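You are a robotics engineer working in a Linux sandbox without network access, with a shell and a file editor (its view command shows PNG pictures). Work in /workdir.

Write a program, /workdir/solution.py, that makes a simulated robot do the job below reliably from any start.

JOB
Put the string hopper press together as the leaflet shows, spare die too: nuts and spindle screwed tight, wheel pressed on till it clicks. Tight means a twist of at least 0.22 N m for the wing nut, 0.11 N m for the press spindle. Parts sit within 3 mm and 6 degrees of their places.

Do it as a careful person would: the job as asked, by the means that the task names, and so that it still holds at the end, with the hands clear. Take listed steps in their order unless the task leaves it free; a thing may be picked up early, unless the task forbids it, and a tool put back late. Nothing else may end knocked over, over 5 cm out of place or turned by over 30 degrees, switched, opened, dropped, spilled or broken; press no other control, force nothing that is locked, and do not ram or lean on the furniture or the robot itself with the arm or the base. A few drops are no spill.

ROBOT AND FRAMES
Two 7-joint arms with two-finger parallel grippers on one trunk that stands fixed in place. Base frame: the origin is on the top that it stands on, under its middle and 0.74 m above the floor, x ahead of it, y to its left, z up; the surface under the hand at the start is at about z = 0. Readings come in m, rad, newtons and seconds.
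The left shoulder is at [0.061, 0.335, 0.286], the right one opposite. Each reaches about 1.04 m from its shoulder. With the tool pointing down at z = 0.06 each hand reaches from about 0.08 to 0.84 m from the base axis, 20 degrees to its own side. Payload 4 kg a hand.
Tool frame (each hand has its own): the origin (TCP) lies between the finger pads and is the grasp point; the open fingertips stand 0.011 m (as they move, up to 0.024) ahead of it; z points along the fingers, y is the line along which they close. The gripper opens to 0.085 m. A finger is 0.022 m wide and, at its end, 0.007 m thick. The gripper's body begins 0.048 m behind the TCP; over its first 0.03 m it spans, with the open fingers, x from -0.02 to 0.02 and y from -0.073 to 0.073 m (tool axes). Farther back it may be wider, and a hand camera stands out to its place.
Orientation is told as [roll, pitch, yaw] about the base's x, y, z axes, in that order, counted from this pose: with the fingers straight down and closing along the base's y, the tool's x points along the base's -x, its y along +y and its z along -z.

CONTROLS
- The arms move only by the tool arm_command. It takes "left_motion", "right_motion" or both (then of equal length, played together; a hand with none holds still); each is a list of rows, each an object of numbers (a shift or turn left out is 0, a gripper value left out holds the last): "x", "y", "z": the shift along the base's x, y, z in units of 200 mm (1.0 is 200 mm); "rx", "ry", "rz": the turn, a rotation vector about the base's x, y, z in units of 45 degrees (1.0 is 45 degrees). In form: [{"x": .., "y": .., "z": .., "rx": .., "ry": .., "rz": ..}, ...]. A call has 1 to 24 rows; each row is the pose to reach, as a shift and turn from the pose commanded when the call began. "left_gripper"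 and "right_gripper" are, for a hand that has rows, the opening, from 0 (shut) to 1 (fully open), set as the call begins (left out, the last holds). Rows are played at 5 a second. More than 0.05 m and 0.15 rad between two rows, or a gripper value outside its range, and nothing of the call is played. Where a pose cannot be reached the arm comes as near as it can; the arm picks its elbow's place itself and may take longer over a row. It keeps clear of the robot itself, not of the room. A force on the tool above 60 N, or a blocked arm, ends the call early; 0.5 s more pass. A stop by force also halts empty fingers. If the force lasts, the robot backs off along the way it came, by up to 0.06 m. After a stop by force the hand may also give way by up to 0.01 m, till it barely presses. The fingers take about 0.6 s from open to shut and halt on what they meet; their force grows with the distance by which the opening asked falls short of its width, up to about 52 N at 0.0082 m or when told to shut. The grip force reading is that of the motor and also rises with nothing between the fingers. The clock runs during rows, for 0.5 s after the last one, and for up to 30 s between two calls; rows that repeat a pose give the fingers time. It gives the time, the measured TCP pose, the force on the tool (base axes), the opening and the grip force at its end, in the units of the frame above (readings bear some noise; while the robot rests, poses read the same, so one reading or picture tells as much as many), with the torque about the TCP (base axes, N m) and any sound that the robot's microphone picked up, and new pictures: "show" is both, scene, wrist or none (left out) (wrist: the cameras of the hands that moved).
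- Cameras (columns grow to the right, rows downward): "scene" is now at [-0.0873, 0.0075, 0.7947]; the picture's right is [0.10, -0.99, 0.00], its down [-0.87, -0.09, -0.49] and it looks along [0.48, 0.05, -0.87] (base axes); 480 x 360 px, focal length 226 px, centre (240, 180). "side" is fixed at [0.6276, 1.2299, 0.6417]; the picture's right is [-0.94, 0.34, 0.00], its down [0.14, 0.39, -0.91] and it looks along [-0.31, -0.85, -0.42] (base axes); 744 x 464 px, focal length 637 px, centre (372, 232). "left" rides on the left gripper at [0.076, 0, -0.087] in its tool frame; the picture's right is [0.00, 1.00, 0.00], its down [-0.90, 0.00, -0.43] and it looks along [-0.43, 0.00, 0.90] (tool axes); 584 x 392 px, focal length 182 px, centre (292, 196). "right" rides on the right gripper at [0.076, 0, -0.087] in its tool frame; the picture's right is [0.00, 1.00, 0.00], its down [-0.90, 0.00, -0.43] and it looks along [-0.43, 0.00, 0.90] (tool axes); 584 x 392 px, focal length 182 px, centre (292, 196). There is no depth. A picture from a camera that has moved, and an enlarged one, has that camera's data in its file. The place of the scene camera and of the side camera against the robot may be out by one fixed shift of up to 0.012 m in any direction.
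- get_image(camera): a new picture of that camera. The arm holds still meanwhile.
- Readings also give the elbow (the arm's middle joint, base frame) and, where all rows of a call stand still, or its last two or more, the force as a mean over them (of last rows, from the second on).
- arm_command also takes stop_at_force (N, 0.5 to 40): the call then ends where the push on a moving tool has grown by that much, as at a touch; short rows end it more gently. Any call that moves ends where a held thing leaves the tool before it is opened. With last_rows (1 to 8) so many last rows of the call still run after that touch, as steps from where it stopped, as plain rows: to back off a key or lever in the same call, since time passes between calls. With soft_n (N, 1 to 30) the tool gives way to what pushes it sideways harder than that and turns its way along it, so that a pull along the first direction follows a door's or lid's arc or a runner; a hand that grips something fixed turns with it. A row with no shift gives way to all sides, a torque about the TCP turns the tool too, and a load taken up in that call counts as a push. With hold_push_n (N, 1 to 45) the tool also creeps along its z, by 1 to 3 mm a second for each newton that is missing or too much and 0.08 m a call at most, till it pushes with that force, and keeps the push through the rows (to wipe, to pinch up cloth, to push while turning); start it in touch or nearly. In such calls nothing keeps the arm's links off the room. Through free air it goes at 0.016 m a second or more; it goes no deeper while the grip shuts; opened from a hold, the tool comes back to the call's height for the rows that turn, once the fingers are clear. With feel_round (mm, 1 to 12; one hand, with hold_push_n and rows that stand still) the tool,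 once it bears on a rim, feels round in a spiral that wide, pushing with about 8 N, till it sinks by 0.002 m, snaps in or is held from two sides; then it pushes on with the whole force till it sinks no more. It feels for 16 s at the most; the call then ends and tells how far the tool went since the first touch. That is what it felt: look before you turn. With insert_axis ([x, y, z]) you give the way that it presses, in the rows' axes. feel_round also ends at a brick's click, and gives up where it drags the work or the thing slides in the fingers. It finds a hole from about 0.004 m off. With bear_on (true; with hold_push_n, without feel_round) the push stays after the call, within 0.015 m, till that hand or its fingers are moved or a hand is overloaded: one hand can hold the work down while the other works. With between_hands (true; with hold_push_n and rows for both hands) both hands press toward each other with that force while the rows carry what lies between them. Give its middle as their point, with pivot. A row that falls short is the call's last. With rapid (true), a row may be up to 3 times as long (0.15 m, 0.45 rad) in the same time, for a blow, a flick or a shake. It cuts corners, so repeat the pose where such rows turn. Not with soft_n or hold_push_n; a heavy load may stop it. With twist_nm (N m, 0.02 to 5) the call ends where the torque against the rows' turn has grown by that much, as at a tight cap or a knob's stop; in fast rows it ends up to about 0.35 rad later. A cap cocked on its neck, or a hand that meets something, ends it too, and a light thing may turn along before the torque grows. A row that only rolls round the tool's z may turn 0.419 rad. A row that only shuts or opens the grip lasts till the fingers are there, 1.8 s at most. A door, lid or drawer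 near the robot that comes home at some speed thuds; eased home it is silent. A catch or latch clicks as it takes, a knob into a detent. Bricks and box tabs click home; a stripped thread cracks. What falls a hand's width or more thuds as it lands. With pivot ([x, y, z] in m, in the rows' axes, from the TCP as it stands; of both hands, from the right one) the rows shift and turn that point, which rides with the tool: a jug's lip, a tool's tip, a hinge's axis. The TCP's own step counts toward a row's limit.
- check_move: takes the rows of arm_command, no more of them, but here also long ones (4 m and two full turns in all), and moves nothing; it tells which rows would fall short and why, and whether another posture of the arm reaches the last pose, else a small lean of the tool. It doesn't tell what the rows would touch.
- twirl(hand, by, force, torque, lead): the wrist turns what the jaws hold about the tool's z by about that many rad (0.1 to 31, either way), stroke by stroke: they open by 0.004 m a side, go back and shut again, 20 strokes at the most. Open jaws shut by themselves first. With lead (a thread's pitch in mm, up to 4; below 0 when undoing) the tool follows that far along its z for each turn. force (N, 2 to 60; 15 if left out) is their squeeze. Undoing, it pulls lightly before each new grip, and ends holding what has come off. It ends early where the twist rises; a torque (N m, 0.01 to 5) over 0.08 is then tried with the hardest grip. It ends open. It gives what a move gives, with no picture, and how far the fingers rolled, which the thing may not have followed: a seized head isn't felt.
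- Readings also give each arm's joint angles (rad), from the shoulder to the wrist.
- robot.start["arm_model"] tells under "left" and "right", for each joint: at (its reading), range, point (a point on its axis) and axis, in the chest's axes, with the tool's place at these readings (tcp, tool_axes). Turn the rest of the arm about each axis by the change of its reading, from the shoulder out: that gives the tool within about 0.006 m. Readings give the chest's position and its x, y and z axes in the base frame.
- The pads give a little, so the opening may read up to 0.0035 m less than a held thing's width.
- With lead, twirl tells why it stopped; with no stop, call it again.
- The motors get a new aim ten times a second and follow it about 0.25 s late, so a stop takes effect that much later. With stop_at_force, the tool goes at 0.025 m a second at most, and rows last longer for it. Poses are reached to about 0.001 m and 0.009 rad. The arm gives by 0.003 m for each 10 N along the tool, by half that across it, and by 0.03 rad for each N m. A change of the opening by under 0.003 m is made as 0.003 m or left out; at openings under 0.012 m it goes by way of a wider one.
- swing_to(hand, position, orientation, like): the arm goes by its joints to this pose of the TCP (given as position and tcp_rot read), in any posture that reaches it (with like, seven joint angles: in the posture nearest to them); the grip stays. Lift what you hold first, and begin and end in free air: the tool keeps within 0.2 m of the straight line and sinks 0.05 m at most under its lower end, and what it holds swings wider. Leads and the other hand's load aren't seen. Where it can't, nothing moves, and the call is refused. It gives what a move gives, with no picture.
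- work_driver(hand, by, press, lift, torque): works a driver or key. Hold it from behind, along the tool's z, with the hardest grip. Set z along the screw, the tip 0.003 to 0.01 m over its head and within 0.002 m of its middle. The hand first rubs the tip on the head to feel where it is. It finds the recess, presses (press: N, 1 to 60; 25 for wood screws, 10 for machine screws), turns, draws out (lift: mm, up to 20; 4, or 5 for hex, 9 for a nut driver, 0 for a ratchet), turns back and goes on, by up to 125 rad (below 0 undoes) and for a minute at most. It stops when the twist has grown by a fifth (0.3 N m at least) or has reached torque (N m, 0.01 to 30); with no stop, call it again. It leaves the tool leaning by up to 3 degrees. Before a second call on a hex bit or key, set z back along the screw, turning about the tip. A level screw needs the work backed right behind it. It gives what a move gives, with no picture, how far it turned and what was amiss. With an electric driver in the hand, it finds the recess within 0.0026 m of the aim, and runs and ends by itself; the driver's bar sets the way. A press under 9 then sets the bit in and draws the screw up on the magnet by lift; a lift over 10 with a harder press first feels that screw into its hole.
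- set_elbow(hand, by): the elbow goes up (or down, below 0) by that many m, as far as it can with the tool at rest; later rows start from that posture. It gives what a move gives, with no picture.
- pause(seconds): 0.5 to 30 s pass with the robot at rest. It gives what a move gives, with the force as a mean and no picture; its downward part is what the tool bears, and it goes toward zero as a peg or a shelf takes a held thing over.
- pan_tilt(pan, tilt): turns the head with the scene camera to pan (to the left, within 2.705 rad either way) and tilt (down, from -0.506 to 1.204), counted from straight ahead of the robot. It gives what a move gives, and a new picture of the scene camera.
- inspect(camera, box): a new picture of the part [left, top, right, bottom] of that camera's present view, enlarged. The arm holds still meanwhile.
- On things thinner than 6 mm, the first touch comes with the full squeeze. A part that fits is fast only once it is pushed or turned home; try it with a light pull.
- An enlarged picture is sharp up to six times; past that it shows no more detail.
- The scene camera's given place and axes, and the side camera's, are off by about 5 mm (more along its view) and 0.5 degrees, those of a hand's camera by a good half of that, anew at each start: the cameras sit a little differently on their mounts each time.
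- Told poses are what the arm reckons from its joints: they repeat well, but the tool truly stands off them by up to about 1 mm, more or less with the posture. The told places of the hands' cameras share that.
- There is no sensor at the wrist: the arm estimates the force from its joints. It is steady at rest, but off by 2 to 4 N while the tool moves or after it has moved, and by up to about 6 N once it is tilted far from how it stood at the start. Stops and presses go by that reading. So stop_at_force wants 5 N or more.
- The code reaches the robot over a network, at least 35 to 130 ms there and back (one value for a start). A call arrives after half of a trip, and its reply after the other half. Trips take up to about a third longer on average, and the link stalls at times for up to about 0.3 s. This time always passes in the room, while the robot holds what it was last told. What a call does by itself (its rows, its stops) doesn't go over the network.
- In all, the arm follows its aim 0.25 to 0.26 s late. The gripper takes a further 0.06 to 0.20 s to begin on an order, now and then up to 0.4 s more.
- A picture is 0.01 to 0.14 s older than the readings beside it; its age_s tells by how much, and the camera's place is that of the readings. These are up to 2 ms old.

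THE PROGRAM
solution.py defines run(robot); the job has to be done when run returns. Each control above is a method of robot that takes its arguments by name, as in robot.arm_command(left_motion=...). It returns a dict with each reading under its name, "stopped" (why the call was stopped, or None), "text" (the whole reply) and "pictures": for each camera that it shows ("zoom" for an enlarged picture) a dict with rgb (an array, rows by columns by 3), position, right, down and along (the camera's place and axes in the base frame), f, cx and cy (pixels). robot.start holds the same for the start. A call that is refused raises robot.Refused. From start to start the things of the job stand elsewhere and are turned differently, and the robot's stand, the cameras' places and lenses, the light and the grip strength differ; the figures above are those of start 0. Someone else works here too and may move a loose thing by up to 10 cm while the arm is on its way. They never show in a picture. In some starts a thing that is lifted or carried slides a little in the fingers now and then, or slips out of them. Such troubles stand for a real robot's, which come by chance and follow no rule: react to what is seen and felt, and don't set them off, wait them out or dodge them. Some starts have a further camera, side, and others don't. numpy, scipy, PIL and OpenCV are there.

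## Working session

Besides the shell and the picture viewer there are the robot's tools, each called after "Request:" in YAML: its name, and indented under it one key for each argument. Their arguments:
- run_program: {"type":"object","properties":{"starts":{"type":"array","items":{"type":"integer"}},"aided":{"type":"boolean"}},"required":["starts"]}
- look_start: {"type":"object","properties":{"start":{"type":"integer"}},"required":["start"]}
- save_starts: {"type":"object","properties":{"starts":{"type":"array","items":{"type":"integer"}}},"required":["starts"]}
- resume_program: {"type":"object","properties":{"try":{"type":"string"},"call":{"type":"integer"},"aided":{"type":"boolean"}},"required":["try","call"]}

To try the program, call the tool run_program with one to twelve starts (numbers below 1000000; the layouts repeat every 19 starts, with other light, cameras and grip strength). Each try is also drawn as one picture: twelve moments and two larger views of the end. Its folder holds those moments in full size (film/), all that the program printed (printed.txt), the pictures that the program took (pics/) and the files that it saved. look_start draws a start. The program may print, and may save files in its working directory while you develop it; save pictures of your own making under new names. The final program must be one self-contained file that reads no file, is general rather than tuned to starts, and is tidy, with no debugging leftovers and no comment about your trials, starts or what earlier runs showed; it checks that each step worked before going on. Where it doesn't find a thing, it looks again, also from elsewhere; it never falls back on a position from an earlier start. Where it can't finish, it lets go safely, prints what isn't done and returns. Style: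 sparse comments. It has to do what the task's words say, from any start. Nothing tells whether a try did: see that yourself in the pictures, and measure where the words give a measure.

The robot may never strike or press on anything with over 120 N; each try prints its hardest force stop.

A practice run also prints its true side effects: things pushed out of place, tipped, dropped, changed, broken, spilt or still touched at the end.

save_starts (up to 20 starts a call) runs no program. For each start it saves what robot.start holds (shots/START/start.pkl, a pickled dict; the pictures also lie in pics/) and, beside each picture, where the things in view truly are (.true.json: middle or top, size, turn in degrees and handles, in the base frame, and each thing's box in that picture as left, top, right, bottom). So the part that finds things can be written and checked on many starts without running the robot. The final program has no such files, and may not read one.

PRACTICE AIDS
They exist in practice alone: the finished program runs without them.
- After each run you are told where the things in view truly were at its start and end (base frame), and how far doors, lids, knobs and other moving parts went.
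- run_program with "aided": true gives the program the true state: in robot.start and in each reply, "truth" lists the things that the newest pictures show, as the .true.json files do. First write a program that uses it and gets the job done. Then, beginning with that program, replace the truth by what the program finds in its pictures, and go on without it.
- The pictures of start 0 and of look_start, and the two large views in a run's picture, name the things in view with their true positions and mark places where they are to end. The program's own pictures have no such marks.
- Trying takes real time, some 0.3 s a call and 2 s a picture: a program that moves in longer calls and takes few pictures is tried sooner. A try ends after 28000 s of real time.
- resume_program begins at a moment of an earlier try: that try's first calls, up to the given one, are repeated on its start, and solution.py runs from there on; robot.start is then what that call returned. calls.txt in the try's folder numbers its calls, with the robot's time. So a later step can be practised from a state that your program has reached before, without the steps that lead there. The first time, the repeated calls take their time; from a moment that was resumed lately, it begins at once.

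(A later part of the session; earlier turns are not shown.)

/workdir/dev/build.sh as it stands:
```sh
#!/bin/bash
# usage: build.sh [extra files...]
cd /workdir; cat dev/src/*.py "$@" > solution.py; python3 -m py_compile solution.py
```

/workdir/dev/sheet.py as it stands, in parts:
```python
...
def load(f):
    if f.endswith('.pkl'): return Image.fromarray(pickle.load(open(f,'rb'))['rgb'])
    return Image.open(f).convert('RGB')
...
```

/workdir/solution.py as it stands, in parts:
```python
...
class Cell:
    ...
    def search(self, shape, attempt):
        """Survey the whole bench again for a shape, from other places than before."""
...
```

```bash
cd /workdir; grep -a "wheel\|SETB\|heard" runs/044_start94/log.txt | cut -c1-170 | head -16; dev/build.sh; python3 - <<'E'
import ast,re,collections
src=open('/workdir/solution.py').read(); t=ast.parse(src)
used=collections.Counter(n.id for n in ast.walk(t) if isinstance(n,ast.Name) and isinstance(n.ctx,ast.Load))
attrs=collections.Counter(n.attr for n in ast.walk(t) if isinstance(n,ast.Attribute) and isinstance(n.ctx,ast.Load))
defs=[]
for n in t.body:
    if isinstance(n,(ast.Import,ast.ImportFrom)): defs+=[(a.asname or a.name) for a in n.names]
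    elif isinstance(n,(ast.FunctionDef,ast.ClassDef)): defs.append(n.name)
    elif isinstance(n,ast.Assign): defs+=[x.id for tg in n.targets for x in ast.walk(tg) if isinstance(x,ast.Name)]
print('unused top',[d for d in defs if not used[d]], 'dups',[d for d,c in collections.Counter(defs).items() if c>1])
print('unused methods',[f'{c.name}.{m.name}' for c in t.body if isinstance(c,ast.ClassDef) for m in c.body if isinstance(m,ast.FunctionDef) and not attrs[m.name] and not m.name.startswith('__')])
for f in ast.walk(t):
    if isinstance(f,ast.FunctionDef):
        st={n.id for n in ast.walk(f) if isinstance(n,ast.Name) and isinstance(n.ctx,ast.Store)}|{a.arg for a in f.args.args}
        ld={n.id for n in ast.walk(f) if isinstance(n,ast.Name) and isinstance(n.ctx,ast.Load)}
        if u:=[x for x in st-ld if x not in('_','self')]: print('unused local',f.name,u)
print('lines',src.count('\n'),'longest',max(map(len,src.split('\n'))),'triple blanks',len(re.findall(r'\n\n\n\n',src)))
print([l for l in src.split('\n') if re.search(r'open\(|pickle|truth|sleep|print\(',l)])
E
grep -n "#" solution.py | grep -v "# ---" | cut -c1-170
```

```text
[632 t=1280] ==== STEP 14 hand wheel
[632 t=1280] plan hand wheel cpu 4.4 from [ 269.2 -225.4   18.7] to press spindle [275.8 -74.4 205.2] left 2.51 w 56 z [0.0, 0.0, 1.0] at [ 0. -0. -8.]
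[635 t=1287] sight_loose hand wheel [635] score 0.69 n 272 d [-1.1  0.6 -2.5] r [-0.   0.  -0.5] at [ 268.1 -224.7   16.3] tilt 180.0
[635 t=1287] !!!! SETBACK the hand wheel lies the other way up
[635 t=1287] ==== STEP 14 hand wheel
[635 t=1287] plan hand wheel cpu 0.5 from [ 267.4 -225.7   19. ] to press spindle [275.8 -74.4 205.2] left 0.66 w 56 z [0.0, 0.0, -1.0] at [ 0.   0.  21.5]
[638 t=1290] sight_loose hand wheel [638] score 0.63 n 568 d [0.8 1.2 0.9] r [ 0.   0.  -0.1] at [ 268.2 -224.5   19.9] tilt 0.0
[640 t=1292] sight_loose hand wheel [640] score 0.61 n 568 d [ 0.  -0.2 -0.3] r [ 0.  -0.   0.2] at [ 268.2 -224.7   19.6] tilt 0.0
[644 t=1296] sight_held hand wheel [644] score 0.65 n 606 d [-0.1  0.9  0.4] r [-0.4 -0.1 -0.5] at [ 267.4 -223.8   79.6] tilt 0.5
[650 t=1303] sight_held hand wheel [650] score 0.65 n 605 d [-0.1 -0.1 -0. ] r [0.2 0.2 0.1] at [275.1 -74.5 237.4] tilt 0.0
[655 t=1310] upright hand wheel score 0.57 n 571 d [ 0.4 -0.2  0.7] foot 195.9 yaw 58 tilt 0.4
[658 t=1312] upright hand wheel score 0.57 n 469 d [ 0.4 -0.1  0.5] foot 195.7 yaw 58 tilt 0.0
[664 t=1321]     arm_c l [0 0 0 0 0 0] {'hold_push_n': 30} -> [276.3 -75.1 245.2] F [-1.7  4.  28.8] T [36. 12. 15.] o 0.0 ff 27.8 j7 0.958  left joints allow a turn abou
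unused top ['run'] dups []
unused methods []
unused local contours ['step', 'eye']
lines 2299 longest 148 triple blanks 1
['        print(f"Stopped: {trouble}. Not done: {\', \'.join(STEPS[i].shape.name for i in todo)}.")', '        print(f"The hands could not be taken clear: {trouble}.")']
1332:        ((16.9, 0, 19.2), 12, (6, 5, 3.5), 33.5, 30, 0.0),  # one wing
1333:        ((0, 0, 10.7), 21.4, (5, 4), 90, 20, 0.2),  # foot of the hub against the wings
1334:        ((0, 0, 6), 12, (-3.2,), 90, 0, 1.0),  # ends of the hub, above the wings
1335:        ((-3.1, 0, 13), 35.4, (5, 3.5, 2), 40, 40, 1.0))  # cornerwise
1357:SPARE_GRIPS = {  # for parts that lie upside down, on edge or close against something
1976:            return  # What slips out this low may well have dropped into its place.
2042:NUT_TWIST, SPINDLE_TWIST = 0.5, 0.25  # N m, well over what is asked, as the reading may be out
```

```bash
cd /workdir; python3 - <<'E'
import glob,re
for p in sorted(glob.glob('dev/src/*.py')):
    s=open(p).read(); t=re.sub(r'\n{4,}','\n\n\n',s).rstrip('\n')+'\n'
    if t!=s: print('fixed',p); open(p,'w').write(t)
E
dev/build.sh; python3 -c "
import re;s=open('solution.py').read();print(len(re.findall(r'\n\n\n\n',s)), 'dev harness' in s, len(re.findall(r'[^\n]\n\n# ----',s)))"; md5sum solution.py; cp solution.py dev/final_a.py; tail -14 solution.py
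```

```text
fixed dev/src/00_head.py
fixed dev/src/10_shapes.py
fixed dev/src/20_body.py
fixed dev/src/40_vision.py
0 False 4
c80aab5f4edf8e84a1d8a0017fee21bd  solution.py
        todo.pop(0)


def run(robot):
    cell, todo = Cell(robot), list(range(len(STEPS)))
    try:
        persist(lambda attempt: cell.take_stock(0.03 * (attempt % 3) * (-1) ** attempt), lambda *_: None)
        assemble(cell, todo)
    except Setback as trouble:
        print(f"Stopped: {trouble}. Not done: {', '.join(STEPS[i].shape.name for i in todo)}.")
    try:
        persist(lambda _: stand_clear(cell), lambda *_: None)
    except Setback as trouble:
        print(f"The hands could not be taken clear: {trouble}.")
```

```bash
cd /workdir; python3 - <<'E'
import glob
for p in sorted(glob.glob('dev/src/*.py'))[1:]:
    s=open(p).read(); open(p,'w').write('\n\n'+s.lstrip('\n'))
E
dev/build.sh; python3 -c "
import re;s=open('solution.py').read();print(len(re.findall(r'\n\n\n\n',s)), 'dev harness' in s, len(re.findall(r'[^\n]\n\n# ----',s)))"; md5sum solution.py; cp solution.py dev/final_a.py
```

```text
0 False 0
37ec83174e0db234183b1df0aced49ff  solution.py
```

Request:
run_program:
  starts: [97,98,99,100,101,102,103,104,105,106,107,108]

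```text
start 97: the program ran to its end; ended at 1257 s after 633 calls; force stops 0; side effects: none; picture: runs/045_start97/film.png
truly, at the start (base frame, m): press stand middle [0.36, -0.035, 0.101], turned -90.0 degrees; steel catch dish middle [0.533, 0.375, 0.02], turned 56.0 degrees; short spacer middle [0.269, 0.329, 0.03], turned 72.0 degrees; long spacer middle [0.223, 0.328, 0.05], turned -178.0 degrees; short spacer middle [0.233, -0.029, 0.03], turned 53.0 degrees; long spacer middle [0.216, 0.286, 0.05], turned 62.0 degrees; barrel bracket middle [0.475, -0.325, 0.028], turned -90.0 degrees; brass noodle die middle [0.147, 0.097, 0.009], turned -171.0 degrees; copper star die middle [0.355, 0.326, 0.019], turned 69.0 degrees; brass barrel middle [0.485, 0.239, 0.041], turned -64.0 degrees; wooden piston middle [0.395, 0.137, 0.036], turned -117.0 degrees; top bridge middle [0.385, -0.325, 0.03], turned -90.0 degrees; wing nut middle [0.235, -0.258, 0.019], turned -23.0 degrees; wing nut middle [0.321, -0.39, 0.019], turned 31.0 degrees; press spindle middle [0.304, -0.286, 0.025], turned 5.0 degrees; black hand wheel middle [0.182, -0.148, 0.017], turned 71.0 degrees
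truly, at the end (base frame, m): press stand middle [0.36, -0.035, 0.101], turned -90.0 degrees; steel catch dish middle [0.389, -0.034, 0.038], turned -16.0 degrees; short spacer middle [0.39, -0.115, 0.048], turned -158.0 degrees; long spacer middle [0.389, -0.115, 0.12], turned 97.0 degrees; short spacer middle [0.39, 0.046, 0.048], turned 63.0 degrees; long spacer middle [0.389, 0.045, 0.12], turned 16.0 degrees; barrel bracket middle [0.39, -0.035, 0.074], turned -90.0 degrees; brass noodle die middle [0.389, -0.035, 0.077], turned 129.0 degrees; copper star die middle [0.31, 0.026, 0.037], turned 43.0 degrees; brass barrel middle [0.39, -0.035, 0.103], turned -84.0 degrees; wooden piston middle [0.389, -0.035, 0.124], turned -158.0 degrees; top bridge middle [0.39, -0.035, 0.168], turned -90.0 degrees; wing nut middle [0.39, -0.115, 0.187], turned -24.0 degrees; wing nut middle [0.39, 0.045, 0.187], turned 156.0 degrees; press spindle middle [0.39, -0.035, 0.184], turned -157.0 degrees; black hand wheel middle [0.39, -0.035, 0.213], turned 123.0 degrees

start 98: the program ran to its end; ended at 1381 s after 727 calls; force stops 0; side effects: none; picture: runs/045_start98/film.png
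truly, at the start (base frame, m): press stand middle [0.395, 0.032, 0.101], turned 103.0 degrees; steel catch dish middle [0.448, 0.471, 0.02], turned 103.0 degrees; short spacer middle [0.291, 0.198, 0.03], turned 167.0 degrees; long spacer middle [0.195, 0.156, 0.05], turned -121.0 degrees; short spacer middle [0.245, 0.145, 0.03], turned 73.0 degrees; long spacer middle [0.149, 0.088, 0.01], turned 91.0 degrees; barrel bracket middle [0.475, -0.225, 0.028], turned -90.0 degrees; brass noodle die middle [0.16, 0.381, 0.009], turned -40.0 degrees; copper star die middle [0.367, 0.358, 0.019], turned -147.0 degrees; brass barrel middle [0.492, 0.308, 0.041], turned 101.0 degrees; wooden piston middle [0.387, 0.235, 0.036], turned -78.0 degrees; top bridge middle [0.385, -0.225, 0.03], turned -90.0 degrees; wing nut middle [0.184, 0.004, 0.009], turned 49.0 degrees; wing nut middle [0.224, -0.298, 0.019], turned -1.0 degrees; press spindle middle [0.168, -0.225, 0.015], turned 90.0 degrees; black hand wheel middle [0.316, -0.282, 0.019], turned -132.0 degrees
truly, at the end (base frame, m): press stand middle [0.396, 0.032, 0.101], turned 103.0 degrees; steel catch dish middle [0.365, 0.025, 0.038], turned 66.0 degrees; short spacer middle [0.383, -0.053, 0.048], turned -179.0 degrees; long spacer middle [0.384, -0.053, 0.12], turned -113.0 degrees; short spacer middle [0.349, 0.104, 0.048], turned 64.0 degrees; long spacer middle [0.349, 0.103, 0.12], turned 105.0 degrees; barrel bracket middle [0.366, 0.025, 0.074], turned -78.0 degrees; brass noodle die middle [0.365, 0.025, 0.077], turned -44.0 degrees; copper star die middle [0.457, -0.016, 0.037], turned -125.0 degrees; brass barrel middle [0.365, 0.025, 0.103], turned 73.0 degrees; wooden piston middle [0.365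, 0.025, 0.124], turned -121.0 degrees; top bridge middle [0.366, 0.025, 0.168], turned -78.0 degrees; wing nut middle [0.349, 0.103, 0.187], turned 53.0 degrees; wing nut middle [0.384, -0.053, 0.187], turned -66.0 degrees; press spindle middle [0.366, 0.025, 0.184], turned 68.0 degrees; black hand wheel middle [0.366, 0.025, 0.213], turned -4.0 degrees

start 99: the program ran to its end; ended at 1320 s after 675 calls; force stops 0; side effects: none; picture: runs/045_start99/film.png
truly, at the start (base frame, m): press stand middle [0.389, 0.047, 0.101], turned 75.0 degrees; steel catch dish middle [0.516, 0.469, 0.02], turned 176.0 degrees; short spacer middle [0.289, 0.36, 0.03], turned 40.0 degrees; long spacer middle [0.227, 0.347, 0.05], turned 54.0 degrees; short spacer middle [0.226, 0.184, 0.03], turned -69.0 degrees; long spacer middle [0.161, 0.387, 0.04], turned -134.0 degrees; barrel bracket middle [0.475, -0.225, 0.028], turned -90.0 degrees; brass noodle die middle [0.234, 0.432, 0.019], turned -15.0 degrees; copper star die middle [0.366, 0.427, 0.019], turned 89.0 degrees; brass barrel middle [0.465, 0.325, 0.041], turned -90.0 degrees; wooden piston middle [0.386, 0.253, 0.036], turned -116.0 degrees; top bridge middle [0.385, -0.225, 0.03], turned -90.0 degrees; wing nut middle [0.193, 0.125, 0.019], turned -166.0 degrees; wing nut middle [0.201, -0.171, 0.019], turned 95.0 degrees; press spindle middle [0.24, -0.005, 0.025], turned 62.0 degrees; black hand wheel middle [0.231, -0.296, 0.019], turned 116.0 degrees
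truly, at the end (base frame, m): press stand middle [0.389, 0.047, 0.101], turned 74.0 degrees; steel catch dish middle [0.36, 0.056, 0.038], turned 119.0 degrees; short spacer middle [0.339, -0.023, 0.048], turned -100.0 degrees; long spacer middle [0.338, -0.022, 0.12], turned -58.0 degrees; short spacer middle [0.382, 0.132, 0.048], turned -80.0 degrees; long spacer middle [0.38, 0.132, 0.12], turned 105.0 degrees; barrel bracket middle [0.359, 0.055, 0.074], turned -106.0 degrees; brass noodle die middle [0.359, 0.055, 0.077], turned 39.0 degrees; copper star die middle [0.421, -0.024, 0.037], turned 59.0 degrees; brass barrel middle [0.358, 0.054, 0.103], turned -160.0 degrees; wooden piston middle [0.359, 0.055, 0.124], turned -176.0 degrees; top bridge middle [0.359, 0.055, 0.168], turned -105.0 degrees; wing nut middle [0.381, 0.132, 0.187], turned 69.0 degrees; wing nut middle [0.338, -0.022, 0.187], turned 74.0 degrees; press spindle middle [0.359, 0.055, 0.184], turned 110.0 degrees; black hand wheel middle [0.359, 0.055, 0.213], turned -168.0 degrees

start 100: the program ran to its end; ended at 1359 s after 700 calls; force stops 0; side effects: none; picture: runs/045_start100/film.png
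truly, at the start (base frame, m): press stand middle [0.322, 0.027, 0.101], turned 94.0 degrees; steel catch dish middle [0.411, 0.518, 0.017], turned 31.0 degrees; short spacer middle [0.097, 0.451, 0.01], turned -83.0 degrees; long spacer middle [0.177, 0.19, 0.05], turned 45.0 degrees; short spacer middle [0.117, 0.252, 0.02], turned -131.0 degrees; long spacer middle [0.162, 0.009, 0.05], turned 148.0 degrees; barrel bracket middle [0.425, -0.225, 0.028], turned -90.0 degrees; brass noodle die middle [0.157, 0.392, 0.019], turned -16.0 degrees; copper star die middle [0.419, 0.331, 0.019], turned -173.0 degrees; brass barrel middle [0.332, 0.315, 0.041], turned -79.0 degrees; wooden piston middle [0.401, 0.222, 0.036], turned -157.0 degrees; top bridge middle [0.335, -0.225, 0.03], turned -90.0 degrees; wing nut middle [0.197, 0.072, 0.019], turned 94.0 degrees; wing nut middle [0.112, 0.081, 0.009], turned 19.0 degrees; press spindle middle [0.095, -0.139, 0.015], turned 24.0 degrees; black hand wheel middle [0.192, -0.241, 0.019], turned -62.0 degrees
truly, at the end (base frame, m): press stand middle [0.322, 0.027, 0.101], turned 94.0 degrees; steel catch dish middle [0.291, 0.026, 0.038], turned -22.0 degrees; short spacer middle [0.287, 0.105, 0.048], turned 92.0 degrees; long spacer middle [0.287, 0.105, 0.12], turned 26.0 degrees; short spacer middle [0.298, -0.055, 0.048], turned 41.0 degrees; long spacer middle [0.298, -0.055, 0.12], turned 126.0 degrees; barrel bracket middle [0.291, 0.025, 0.074], turned -86.0 degrees; brass noodle die middle [0.292, 0.025, 0.077], turned 46.0 degrees; copper star die middle [0.377, -0.029, 0.037], turned 166.0 degrees; brass barrel middle [0.292, 0.025, 0.103], turned -119.0 degrees; wooden piston middle [0.292, 0.026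, 0.124], turned 177.0 degrees; top bridge middle [0.292, 0.025, 0.168], turned -86.0 degrees; wing nut middle [0.298, -0.055, 0.187], turned 169.0 degrees; wing nut middle [0.286, 0.105, 0.187], turned 25.0 degrees; press spindle middle [0.292, 0.025, 0.184], turned 39.0 degrees; black hand wheel middle [0.292, 0.025, 0.213], turned -28.0 degrees

start 101: the program ran to its end; ended at 1257 s after 645 calls; force stops 0; side effects: none; picture: runs/045_start101/film.png
truly, at the start (base frame, m): press stand middle [0.356, 0.071, 0.101], turned -90.0 degrees; steel catch dish middle [0.504, 0.516, 0.019], turned -106.0 degrees; short spacer middle [0.268, 0.336, 0.03], turned -132.0 degrees; long spacer middle [0.267, 0.249, 0.05], turned 148.0 degrees; short spacer middle [0.2, 0.135, 0.03], turned -29.0 degrees; long spacer middle [0.314, 0.402, 0.05], turned 170.0 degrees; barrel bracket middle [0.47, -0.219, 0.028], turned -90.0 degrees; brass noodle die middle [0.218, 0.453, 0.019], turned 85.0 degrees; copper star die middle [0.328, 0.52, 0.016], turned 64.0 degrees; brass barrel middle [0.511, 0.329, 0.041], turned 143.0 degrees; wooden piston middle [0.4, 0.237, 0.036], turned -76.0 degrees; top bridge middle [0.38, -0.219, 0.03], turned -90.0 degrees; wing nut middle [0.207, 0.06, 0.019], turned 110.0 degrees; wing nut middle [0.255, -0.119, 0.019], turned -56.0 degrees; press spindle middle [0.149, 0.046, 0.015], turned 94.0 degrees; black hand wheel middle [0.234, -0.275, 0.019], turned 116.0 degrees
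truly, at the end (base frame, m): press stand middle [0.356, 0.071, 0.101], turned -90.0 degrees; steel catch dish middle [0.385, 0.07, 0.038], turned -156.0 degrees; short spacer middle [0.385, -0.009, 0.048], turned 96.0 degrees; long spacer middle [0.386, 0.151, 0.12], turned 93.0 degrees; short spacer middle [0.386, 0.151, 0.048], turned -54.0 degrees; long spacer middle [0.386, -0.009, 0.12], turned 85.0 degrees; barrel bracket middle [0.386, 0.071, 0.074], turned -90.0 degrees; brass noodle die middle [0.387, 0.071, 0.077], turned -1.0 degrees; copper star die middle [0.305, 0.131, 0.037], turned -69.0 degrees; brass barrel middle [0.387, 0.071, 0.103], turned 82.0 degrees; wooden piston middle [0.388, 0.071, 0.124], turned -107.0 degrees; top bridge middle [0.386, 0.07, 0.168], turned -90.0 degrees; wing nut middle [0.386, 0.151, 0.187], turned 76.0 degrees; wing nut middle [0.385, -0.009, 0.187], turned -7.0 degrees; press spindle middle [0.386, 0.07, 0.184], turned 179.0 degrees; black hand wheel middle [0.386, 0.07, 0.213], turned -118.0 degrees

start 102: the program ran to its end; ended at 1247 s after 620 calls; force stops 0; side effects: none; picture: runs/045_start102/film.png
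truly, at the start (base frame, m): press stand middle [0.371, 0.045, 0.101], turned 19.0 degrees; steel catch dish middle [0.361, 0.504, 0.02], turned 77.0 degrees; short spacer middle [0.197, 0.116, 0.03], turned -72.0 degrees; long spacer middle [0.174, 0.397, 0.04], turned 5.0 degrees; short spacer middle [0.196, 0.057, 0.03], turned 16.0 degrees; long spacer middle [0.288, 0.214, 0.05], turned -166.0 degrees; barrel bracket middle [0.475, -0.225, 0.028], turned -90.0 degrees; brass noodle die middle [0.18, 0.234, 0.016], turned 107.0 degrees; copper star die middle [0.35, 0.381, 0.019], turned 8.0 degrees; brass barrel middle [0.488, 0.412, 0.041], turned -115.0 degrees; wooden piston middle [0.379, 0.256, 0.036], turned 30.0 degrees; top bridge middle [0.385, -0.225, 0.03], turned -90.0 degrees; wing nut middle [0.182, -0.103, 0.009], turned 7.0 degrees; wing nut middle [0.267, -0.238, 0.019], turned -147.0 degrees; press spindle middle [0.306, -0.3, 0.025], turned 29.0 degrees; black hand wheel middle [0.151, -0.186, 0.009], turned 58.0 degrees
truly, at the end (base frame, m): press stand middle [0.371, 0.045, 0.101], turned 19.0 degrees; steel catch dish middle [0.361, 0.074, 0.038], turned 19.0 degrees; short spacer middle [0.286, 0.047, 0.048], turned -37.0 degrees; long spacer middle [0.437, 0.1, 0.12], turned 44.0 degrees; short spacer middle [0.436, 0.1, 0.048], turned -25.0 degrees; long spacer middle [0.285, 0.047, 0.12], turned 118.0 degrees; barrel bracket middle [0.36, 0.073, 0.074], turned 19.0 degrees; brass noodle die middle [0.36, 0.073, 0.077], turned 86.0 degrees; copper star die middle [0.331, -0.022, 0.037], turned -22.0 degrees; brass barrel middle [0.36, 0.073, 0.103], turned -90.0 degrees; wooden piston middle [0.36, 0.073, 0.124], turned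 -11.0 degrees; top bridge middle [0.361, 0.072, 0.168], turned 19.0 degrees; wing nut middle [0.437, 0.099, 0.187], turned -22.0 degrees; wing nut middle [0.286, 0.046, 0.187], turned -80.0 degrees; press spindle middle [0.361, 0.072, 0.184], turned -157.0 degrees; black hand wheel middle [0.361, 0.072, 0.213], turned 92.0 degrees

start 103: the program ran to its end; ended at 1215 s after 625 calls; force stops 0; side effects: none; picture: runs/045_start103/film.png
truly, at the start (base frame, m): press stand middle [0.374, 0.121, 0.101], turned -1.0 degrees; steel catch dish middle [0.517, 0.546, 0.02], turned -152.0 degrees; short spacer middle [0.241, 0.387, 0.03], turned 40.0 degrees; long spacer middle [0.172, 0.339, 0.04], turned -162.0 degrees; short spacer middle [0.292, 0.389, 0.03], turned 13.0 degrees; long spacer middle [0.175, 0.282, 0.04], turned -144.0 degrees; barrel bracket middle [0.475, -0.175, 0.028], turned -90.0 degrees; brass noodle die middle [0.204, 0.469, 0.019], turned -153.0 degrees; copper star die middle [0.334, 0.529, 0.019], turned 119.0 degrees; brass barrel middle [0.366, 0.397, 0.041], turned -129.0 degrees; wooden piston middle [0.396, 0.298, 0.036], turned -84.0 degrees; top bridge middle [0.385, -0.175, 0.03], turned -90.0 degrees; wing nut middle [0.229, -0.04, 0.019], turned 83.0 degrees; wing nut middle [0.155, -0.176, 0.009], turned 12.0 degrees; press spindle middle [0.218, 0.063, 0.025], turned -128.0 degrees; black hand wheel middle [0.27, -0.165, 0.019], turned -13.0 degrees
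truly, at the end (base frame, m): press stand middle [0.375, 0.121, 0.101], turned -1.0 degrees; steel catch dish middle [0.375, 0.152, 0.038], turned 126.0 degrees; short spacer middle [0.295, 0.153, 0.048], turned 19.0 degrees; long spacer middle [0.455, 0.149, 0.12], turned 155.0 degrees; short spacer middle [0.455, 0.15, 0.048], turned -9.0 degrees; long spacer middle [0.296, 0.152, 0.12], turned -162.0 degrees; barrel bracket middle [0.376, 0.151, 0.074], turned -1.0 degrees; brass noodle die middle [0.376, 0.15, 0.077], turned -151.0 degrees; copper star die middle [0.313, 0.073, 0.037], turned 38.0 degrees; brass barrel middle [0.376, 0.15, 0.103], turned -146.0 degrees; wooden piston middle [0.376, 0.15, 0.124], turned -91.0 degrees; top bridge middle [0.376, 0.151, 0.168], turned -1.0 degrees; wing nut middle [0.295, 0.153, 0.187], turned 134.0 degrees; wing nut middle [0.455, 0.15, 0.187], turned 95.0 degrees; press spindle middle [0.376, 0.151, 0.184], turned -161.0 degrees; black hand wheel middle [0.376, 0.151, 0.213], turned 37.0 degrees

start 104: the program ran to its end; ended at 1231 s after 621 calls; force stops 0; side effects: none; picture: runs/045_start104/film.png
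truly, at the start (base frame, m): press stand middle [0.324, 0.016, 0.101], turned -95.0 degrees; steel catch dish middle [0.484, 0.438, 0.018], turned -93.0 degrees; short spacer middle [0.092, 0.215, 0.02], turned 81.0 degrees; long spacer middle [0.167, 0.402, 0.05], turned -150.0 degrees; short spacer middle [0.25, 0.454, 0.03], turned 12.0 degrees; long spacer middle [0.211, 0.178, 0.05], turned 163.0 degrees; barrel bracket middle [0.423, -0.268, 0.028], turned -90.0 degrees; brass noodle die middle [0.16, 0.303, 0.019], turned -136.0 degrees; copper star die middle [0.29, 0.356, 0.019], turned -90.0 degrees; brass barrel middle [0.376, 0.302, 0.041], turned -90.0 degrees; wooden piston middle [0.335, 0.193, 0.036], turned 8.0 degrees; top bridge middle [0.333, -0.269, 0.03], turned -90.0 degrees; wing nut middle [0.148, -0.335, 0.019], turned -156.0 degrees; wing nut middle [0.092, -0.112, 0.009], turned 53.0 degrees; press spindle middle [0.151, 0.09, 0.025], turned 112.0 degrees; black hand wheel middle [0.251, -0.224, 0.019], turned 71.0 degrees
truly, at the end (base frame, m): press stand middle [0.324, 0.016, 0.101], turned -95.0 degrees; steel catch dish middle [0.354, 0.014, 0.038], turned -160.0 degrees; short spacer middle [0.347, -0.066, 0.048], turned -13.0 degrees; long spacer middle [0.347, -0.067, 0.12], turned -159.0 degrees; short spacer middle [0.36, 0.094, 0.048], turned -83.0 degrees; long spacer middle [0.361, 0.093, 0.12], turned 133.0 degrees; barrel bracket middle [0.354, 0.014, 0.074], turned -95.0 degrees; brass noodle die middle [0.354, 0.013, 0.077], turned -150.0 degrees; copper star die middle [0.278, 0.08, 0.037], turned -139.0 degrees; brass barrel middle [0.354, 0.013, 0.103], turned -135.0 degrees; wooden piston middle [0.353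, 0.013, 0.124], turned -27.0 degrees; top bridge middle [0.354, 0.014, 0.168], turned -94.0 degrees; wing nut middle [0.347, -0.066, 0.187], turned -110.0 degrees; wing nut middle [0.36, 0.093, 0.187], turned -37.0 degrees; press spindle middle [0.354, 0.014, 0.184], turned 77.0 degrees; black hand wheel middle [0.354, 0.014, 0.213], turned 103.0 degrees

start 105: the program ran to its end; ended at 1226 s after 628 calls; force stops 0; side effects: none; picture: runs/045_start105/film.png
truly, at the start (base frame, m): press stand middle [0.36, 0.065, 0.101], turned -90.0 degrees; steel catch dish middle [0.512, 0.493, 0.02], turned -169.0 degrees; short spacer middle [0.155, 0.435, 0.01], turned -91.0 degrees; long spacer middle [0.266, 0.247, 0.05], turned 134.0 degrees; short spacer middle [0.163, 0.04, 0.01], turned 98.0 degrees; long spacer middle [0.169, 0.094, 0.04], turned -63.0 degrees; barrel bracket middle [0.475, -0.225, 0.028], turned -90.0 degrees; brass noodle die middle [0.284, 0.493, 0.019], turned -85.0 degrees; copper star die middle [0.345, 0.4, 0.019], turned -90.0 degrees; brass barrel middle [0.393, 0.328, 0.041], turned 89.0 degrees; wooden piston middle [0.484, 0.234, 0.036], turned -46.0 degrees; top bridge middle [0.385, -0.225, 0.03], turned -90.0 degrees; wing nut middle [0.208, -0.122, 0.019], turned -113.0 degrees; wing nut middle [0.234, -0.251, 0.019], turned -166.0 degrees; press spindle middle [0.22, -0.022, 0.025], turned 156.0 degrees; black hand wheel middle [0.156, -0.248, 0.009], turned 65.0 degrees
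truly, at the end (base frame, m): press stand middle [0.36, 0.065, 0.101], turned -90.0 degrees; steel catch dish middle [0.39, 0.065, 0.038], turned -111.0 degrees; short spacer middle [0.39, 0.145, 0.048], turned -168.0 degrees; long spacer middle [0.391, -0.015, 0.12], turned 149.0 degrees; short spacer middle [0.39, -0.015, 0.048], turned 28.0 degrees; long spacer middle [0.39, 0.145, 0.12], turned 3.0 degrees; barrel bracket middle [0.391, 0.065, 0.074], turned -90.0 degrees; brass noodle die middle [0.391, 0.065, 0.077], turned -45.0 degrees; copper star die middle [0.31, 0.125, 0.037], turned -130.0 degrees; brass barrel middle [0.39, 0.065, 0.103], turned 35.0 degrees; wooden piston middle [0.39, 0.064, 0.124], turned -85.0 degrees; top bridge middle [0.39, 0.066, 0.168], turned -90.0 degrees; wing nut middle [0.39, -0.015, 0.187], turned -57.0 degrees; wing nut middle [0.39, 0.145, 0.187], turned 101.0 degrees; press spindle middle [0.39, 0.066, 0.184], turned -91.0 degrees; black hand wheel middle [0.39, 0.066, 0.213], turned 82.0 degrees

start 106: the program ran to its end; ended at 1337 s after 683 calls; force stops 0; side effects: none; picture: runs/045_start106/film.png
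truly, at the start (base frame, m): press stand middle [0.392, -0.194, 0.101], turned -13.0 degrees; steel catch dish middle [0.505, 0.167, 0.02], turned 163.0 degrees; short spacer middle [0.253, 0.139, 0.03], turned -131.0 degrees; long spacer middle [0.291, 0.299, 0.05], turned 11.0 degrees; short spacer middle [0.157, -0.015, 0.02], turned -36.0 degrees; long spacer middle [0.202, -0.174, 0.05], turned -37.0 degrees; barrel bracket middle [0.475, -0.425, 0.028], turned -90.0 degrees; brass noodle die middle [0.173, 0.167, 0.015], turned -145.0 degrees; copper star die middle [0.386, 0.179, 0.019], turned 177.0 degrees; brass barrel middle [0.36, 0.382, 0.025], turned 0.0 degrees; wooden piston middle [0.442, 0.053, 0.036], turned 47.0 degrees; top bridge middle [0.385, -0.425, 0.03], turned -90.0 degrees; wing nut middle [0.257, -0.411, 0.019], turned 11.0 degrees; wing nut middle [0.148, -0.232, 0.009], turned -157.0 degrees; press spindle middle [0.214, -0.467, 0.025], turned -176.0 degrees; black hand wheel middle [0.176, -0.322, 0.016], turned -103.0 degrees
truly, at the end (base frame, m): press stand middle [0.392, -0.194, 0.101], turned -13.0 degrees; steel catch dish middle [0.399, -0.164, 0.038], turned 157.0 degrees; short spacer middle [0.477, -0.182, 0.048], turned -77.0 degrees; long spacer middle [0.476, -0.182, 0.12], turned -154.0 degrees; short spacer middle [0.321, -0.147, 0.048], turned -14.0 degrees; long spacer middle [0.32, -0.147, 0.12], turned -30.0 degrees; barrel bracket middle [0.399, -0.165, 0.074], turned -13.0 degrees; brass noodle die middle [0.399, -0.166, 0.077], turned 102.0 degrees; copper star die middle [0.322, -0.23, 0.037], turned 94.0 degrees; brass barrel middle [0.4, -0.166, 0.103], turned -132.0 degrees; wooden piston middle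 [0.4, -0.166, 0.124], turned 35.0 degrees; top bridge middle [0.399, -0.165, 0.168], turned -13.0 degrees; wing nut middle [0.321, -0.147, 0.187], turned 21.0 degrees; wing nut middle [0.477, -0.183, 0.187], turned -82.0 degrees; press spindle middle [0.4, -0.165, 0.184], turned -178.0 degrees; black hand wheel middle [0.4, -0.165, 0.213], turned -66.0 degrees

start 107: the program ran to its end; ended at 1281 s after 662 calls; force stops 0; side effects: none; picture: runs/045_start107/film.png
truly, at the start (base frame, m): press stand middle [0.36, -0.035, 0.101], turned -90.0 degrees; steel catch dish middle [0.375, 0.42, 0.017], turned -144.0 degrees; short spacer middle [0.207, 0.246, 0.03], turned -170.0 degrees; long spacer middle [0.234, -0.08, 0.05], turned -52.0 degrees; short spacer middle [0.223, -0.002, 0.03], turned 138.0 degrees; long spacer middle [0.179, 0.086, 0.04], turned -125.0 degrees; barrel bracket middle [0.475, -0.325, 0.028], turned -90.0 degrees; brass noodle die middle [0.232, 0.383, 0.019], turned 47.0 degrees; copper star die middle [0.371, 0.247, 0.019], turned 78.0 degrees; brass barrel middle [0.484, 0.252, 0.041], turned 108.0 degrees; wooden piston middle [0.438, 0.148, 0.036], turned 35.0 degrees; top bridge middle [0.385, -0.325, 0.03], turned -90.0 degrees; wing nut middle [0.15, 0.034, 0.009], turned -178.0 degrees; wing nut middle [0.233, -0.169, 0.019], turned 71.0 degrees; press spindle middle [0.306, -0.341, 0.025], turned 76.0 degrees; black hand wheel middle [0.161, -0.156, 0.009], turned -125.0 degrees
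truly, at the end (base frame, m): press stand middle [0.36, -0.035, 0.101], turned -90.0 degrees; steel catch dish middle [0.39, -0.034, 0.038], turned -2.0 degrees; short spacer middle [0.39, 0.045, 0.048], turned -171.0 degrees; long spacer middle [0.39, 0.045, 0.12], turned -7.0 degrees; short spacer middle [0.389, -0.115, 0.048], turned 42.0 degrees; long spacer middle [0.39, -0.115, 0.12], turned -56.0 degrees; barrel bracket middle [0.39, -0.034, 0.074], turned -90.0 degrees; brass noodle die middle [0.39, -0.034, 0.077], turned -15.0 degrees; copper star die middle [0.31, 0.025, 0.037], turned 17.0 degrees; brass barrel middle [0.39, -0.034, 0.103], turned 73.0 degrees; wooden piston middle [0.389, -0.035, 0.124], turned 25.0 degrees; top bridge middle [0.389, -0.035, 0.168], turned -90.0 degrees; wing nut middle [0.39, -0.115, 0.187], turned 82.0 degrees; wing nut middle [0.39, 0.045, 0.187], turned 61.0 degrees; press spindle middle [0.389, -0.035, 0.184], turned -180.0 degrees; black hand wheel middle [0.389, -0.035, 0.213], turned -98.0 degrees

start 108: the program ran to its end; ended at 1257 s after 631 calls; force stops 0; side effects: none; picture: runs/045_start108/film.png
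truly, at the start (base frame, m): press stand middle [0.319, 0.067, 0.101], turned -159.0 degrees; steel catch dish middle [0.536, 0.436, 0.019], turned 177.0 degrees; short spacer middle [0.172, 0.312, 0.02], turned 90.0 degrees; long spacer middle [0.287, 0.288, 0.05], turned -173.0 degrees; short spacer middle [0.258, 0.214, 0.03], turned 178.0 degrees; long spacer middle [0.146, 0.062, 0.04], turned 173.0 degrees; barrel bracket middle [0.475, -0.225, 0.028], turned -90.0 degrees; brass noodle die middle [0.156, 0.402, 0.009], turned -123.0 degrees; copper star die middle [0.378, 0.388, 0.019], turned 151.0 degrees; brass barrel middle [0.465, 0.325, 0.041], turned -90.0 degrees; wooden piston middle [0.376, 0.258, 0.036], turned 122.0 degrees; top bridge middle [0.385, -0.225, 0.03], turned -90.0 degrees; wing nut middle [0.242, -0.21, 0.019], turned 18.0 degrees; wing nut middle [0.29, -0.094, 0.019], turned 56.0 degrees; press spindle middle [0.25, -0.259, 0.025], turned 33.0 degrees; black hand wheel middle [0.171, -0.142, 0.015], turned 21.0 degrees
truly, at the end (base frame, m): press stand middle [0.319, 0.067, 0.101], turned -159.0 degrees; steel catch dish middle [0.329, 0.04, 0.038], turned 128.0 degrees; short spacer middle [0.255, 0.012, 0.048], turned 120.0 degrees; long spacer middle [0.255, 0.01, 0.12], turned -162.0 degrees; short spacer middle [0.404, 0.068, 0.048], turned 150.0 degrees; long spacer middle [0.405, 0.068, 0.12], turned -97.0 degrees; barrel bracket middle [0.33, 0.04, 0.074], turned 21.0 degrees; brass noodle die middle [0.33, 0.04, 0.077], turned -107.0 degrees; copper star die middle [0.358, 0.135, 0.037], turned 123.0 degrees; brass barrel middle [0.33, 0.041, 0.103], turned -135.0 degrees; wooden piston middle [0.33, 0.04,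 0.124], turned 111.0 degrees; top bridge middle [0.33, 0.04, 0.168], turned 21.0 degrees; wing nut middle [0.405, 0.068, 0.187], turned 44.0 degrees; wing nut middle [0.255, 0.011, 0.187], turned 173.0 degrees; press spindle middle [0.33, 0.04, 0.184], turned 169.0 degrees; black hand wheel middle [0.33, 0.04, 0.213], turned 68.0 degrees
```

```bash
cd /workdir; md5sum solution.py runs/045_start97/solution.py; ls runs/045_start98; wc -c runs/045_*/printed.txt | head -13; cat runs/045_*/printed.txt | head; echo; cut -d' ' -f4- runs/045_*/calls.txt | sort | uniq -c | sort -rn | head -20; ls runs/045_start98/pics | head -5; ls runs/045_start98/pics | wc -l; ls runs/045_start98/film
```

```text
37ec83174e0db234183b1df0aced49ff  solution.py
37ec83174e0db234183b1df0aced49ff  runs/045_start97/solution.py
calls.txt
film
film.png
pics
printed.txt
solution.py
0 runs/045_start100/printed.txt
0 runs/045_start101/printed.txt
0 runs/045_start102/printed.txt
0 runs/045_start103/printed.txt
0 runs/045_start104/printed.txt
0 runs/045_start105/printed.txt
0 runs/045_start106/printed.txt
0 runs/045_start107/printed.txt
0 runs/045_start108/printed.txt
0 runs/045_start97/printed.txt
0 runs/045_start98/printed.txt
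0 runs/045_start99/printed.txt
0 total

   4615 arm_command
   1774 inspect
   1406 swing_to
     48 twirl
000_left.json
000_left.png
000_right.json
000_right.png
000_scene.json
346
00_0s.png
01_39s.png
02_107s.png
03_151s.png
04_208s.png
05_286s.png
06_439s.png
07_608s.png
08_759s.png
09_887s.png
10_1093s.png
11_1381s.png
```

View /workdir/runs/045_start98/film.png

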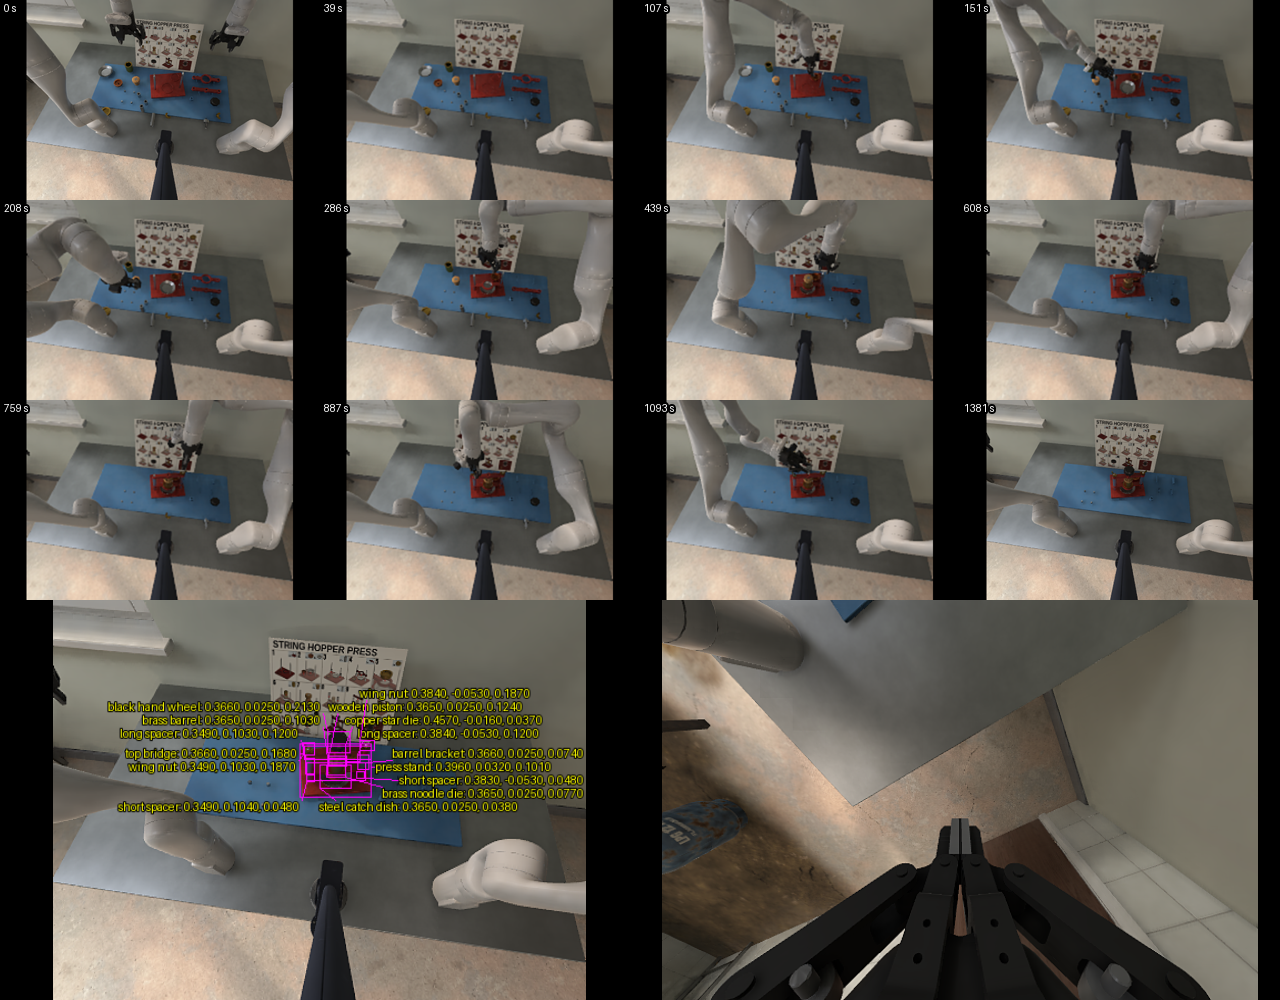

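```bash
cd /workdir; ls runs/045_start98/pics | sed -n 7,14p; python3 - <<'E'
import json,glob,os,re
for run in sorted(glob.glob('runs/045_start*'),key=lambda r:int(r.split('start')[1])):
    calls=[l.split() for l in open(run+'/calls.txt')]
    insp=[int(c[0]) for c in calls if c[3]=='inspect']
    pics=sorted(p for p in glob.glob(run+'/pics/*.json') if not os.path.basename(p).startswith('000'))
    if len(pics)!=len(insp): print(run,'mismatch',len(pics),len(insp)); continue
    J=[json.load(open(p)) for p in pics]
    rev=[abs(j['position'][2]-0.4)<0.004 and j['along'][2]<-0.95 for j in J]
    out=[]
    for i in range(13,len(J)):
        if rev[i] and not rev[i-1] and i+1<len(J) and rev[i+1]:
            seq=''.join(c[3][0] for c in calls[insp[i-1]:insp[i]-1])
            out.append(f"{os.path.basename(pics[i-1])[:3]}:{seq}@z{J[i-1]['position'][2]:.2f}")
    print(run[9:],out)
E
```

```text
000_side.json
000_side.png
004_zoom.json
004_zoom.png
006_zoom.json
006_zoom.png
008_zoom.json
008_zoom.png
start97 ['119:sas@z0.22']
start98 ['141:aaaaas@z0.08', '293:sassss@z0.23', '524:aaaasaaaas@z0.12', '542:aaas@z0.11']
start99 ['190:aaaaas@z0.16', '624:ass@z0.19', '636:aaaaassaaaas@z0.13']
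start100 ['206:sasss@z0.17', '256:sasss@z0.24', '271:asss@z0.22']
start101 ['336:assss@z0.14']
start102 ['589:as@z0.17']
start103 ['589:assss@z0.18']
start104 []
start105 ['587:assss@z0.15']
start106 ['338:assss@z0.14', '651:as@z0.10']
start107 ['109:aaaassssss@z0.08', '330:aaaaas@z0.15', '627:as@z0.07']
start108 ['466:as@z0.08', '597:aasss@z0.17']
```

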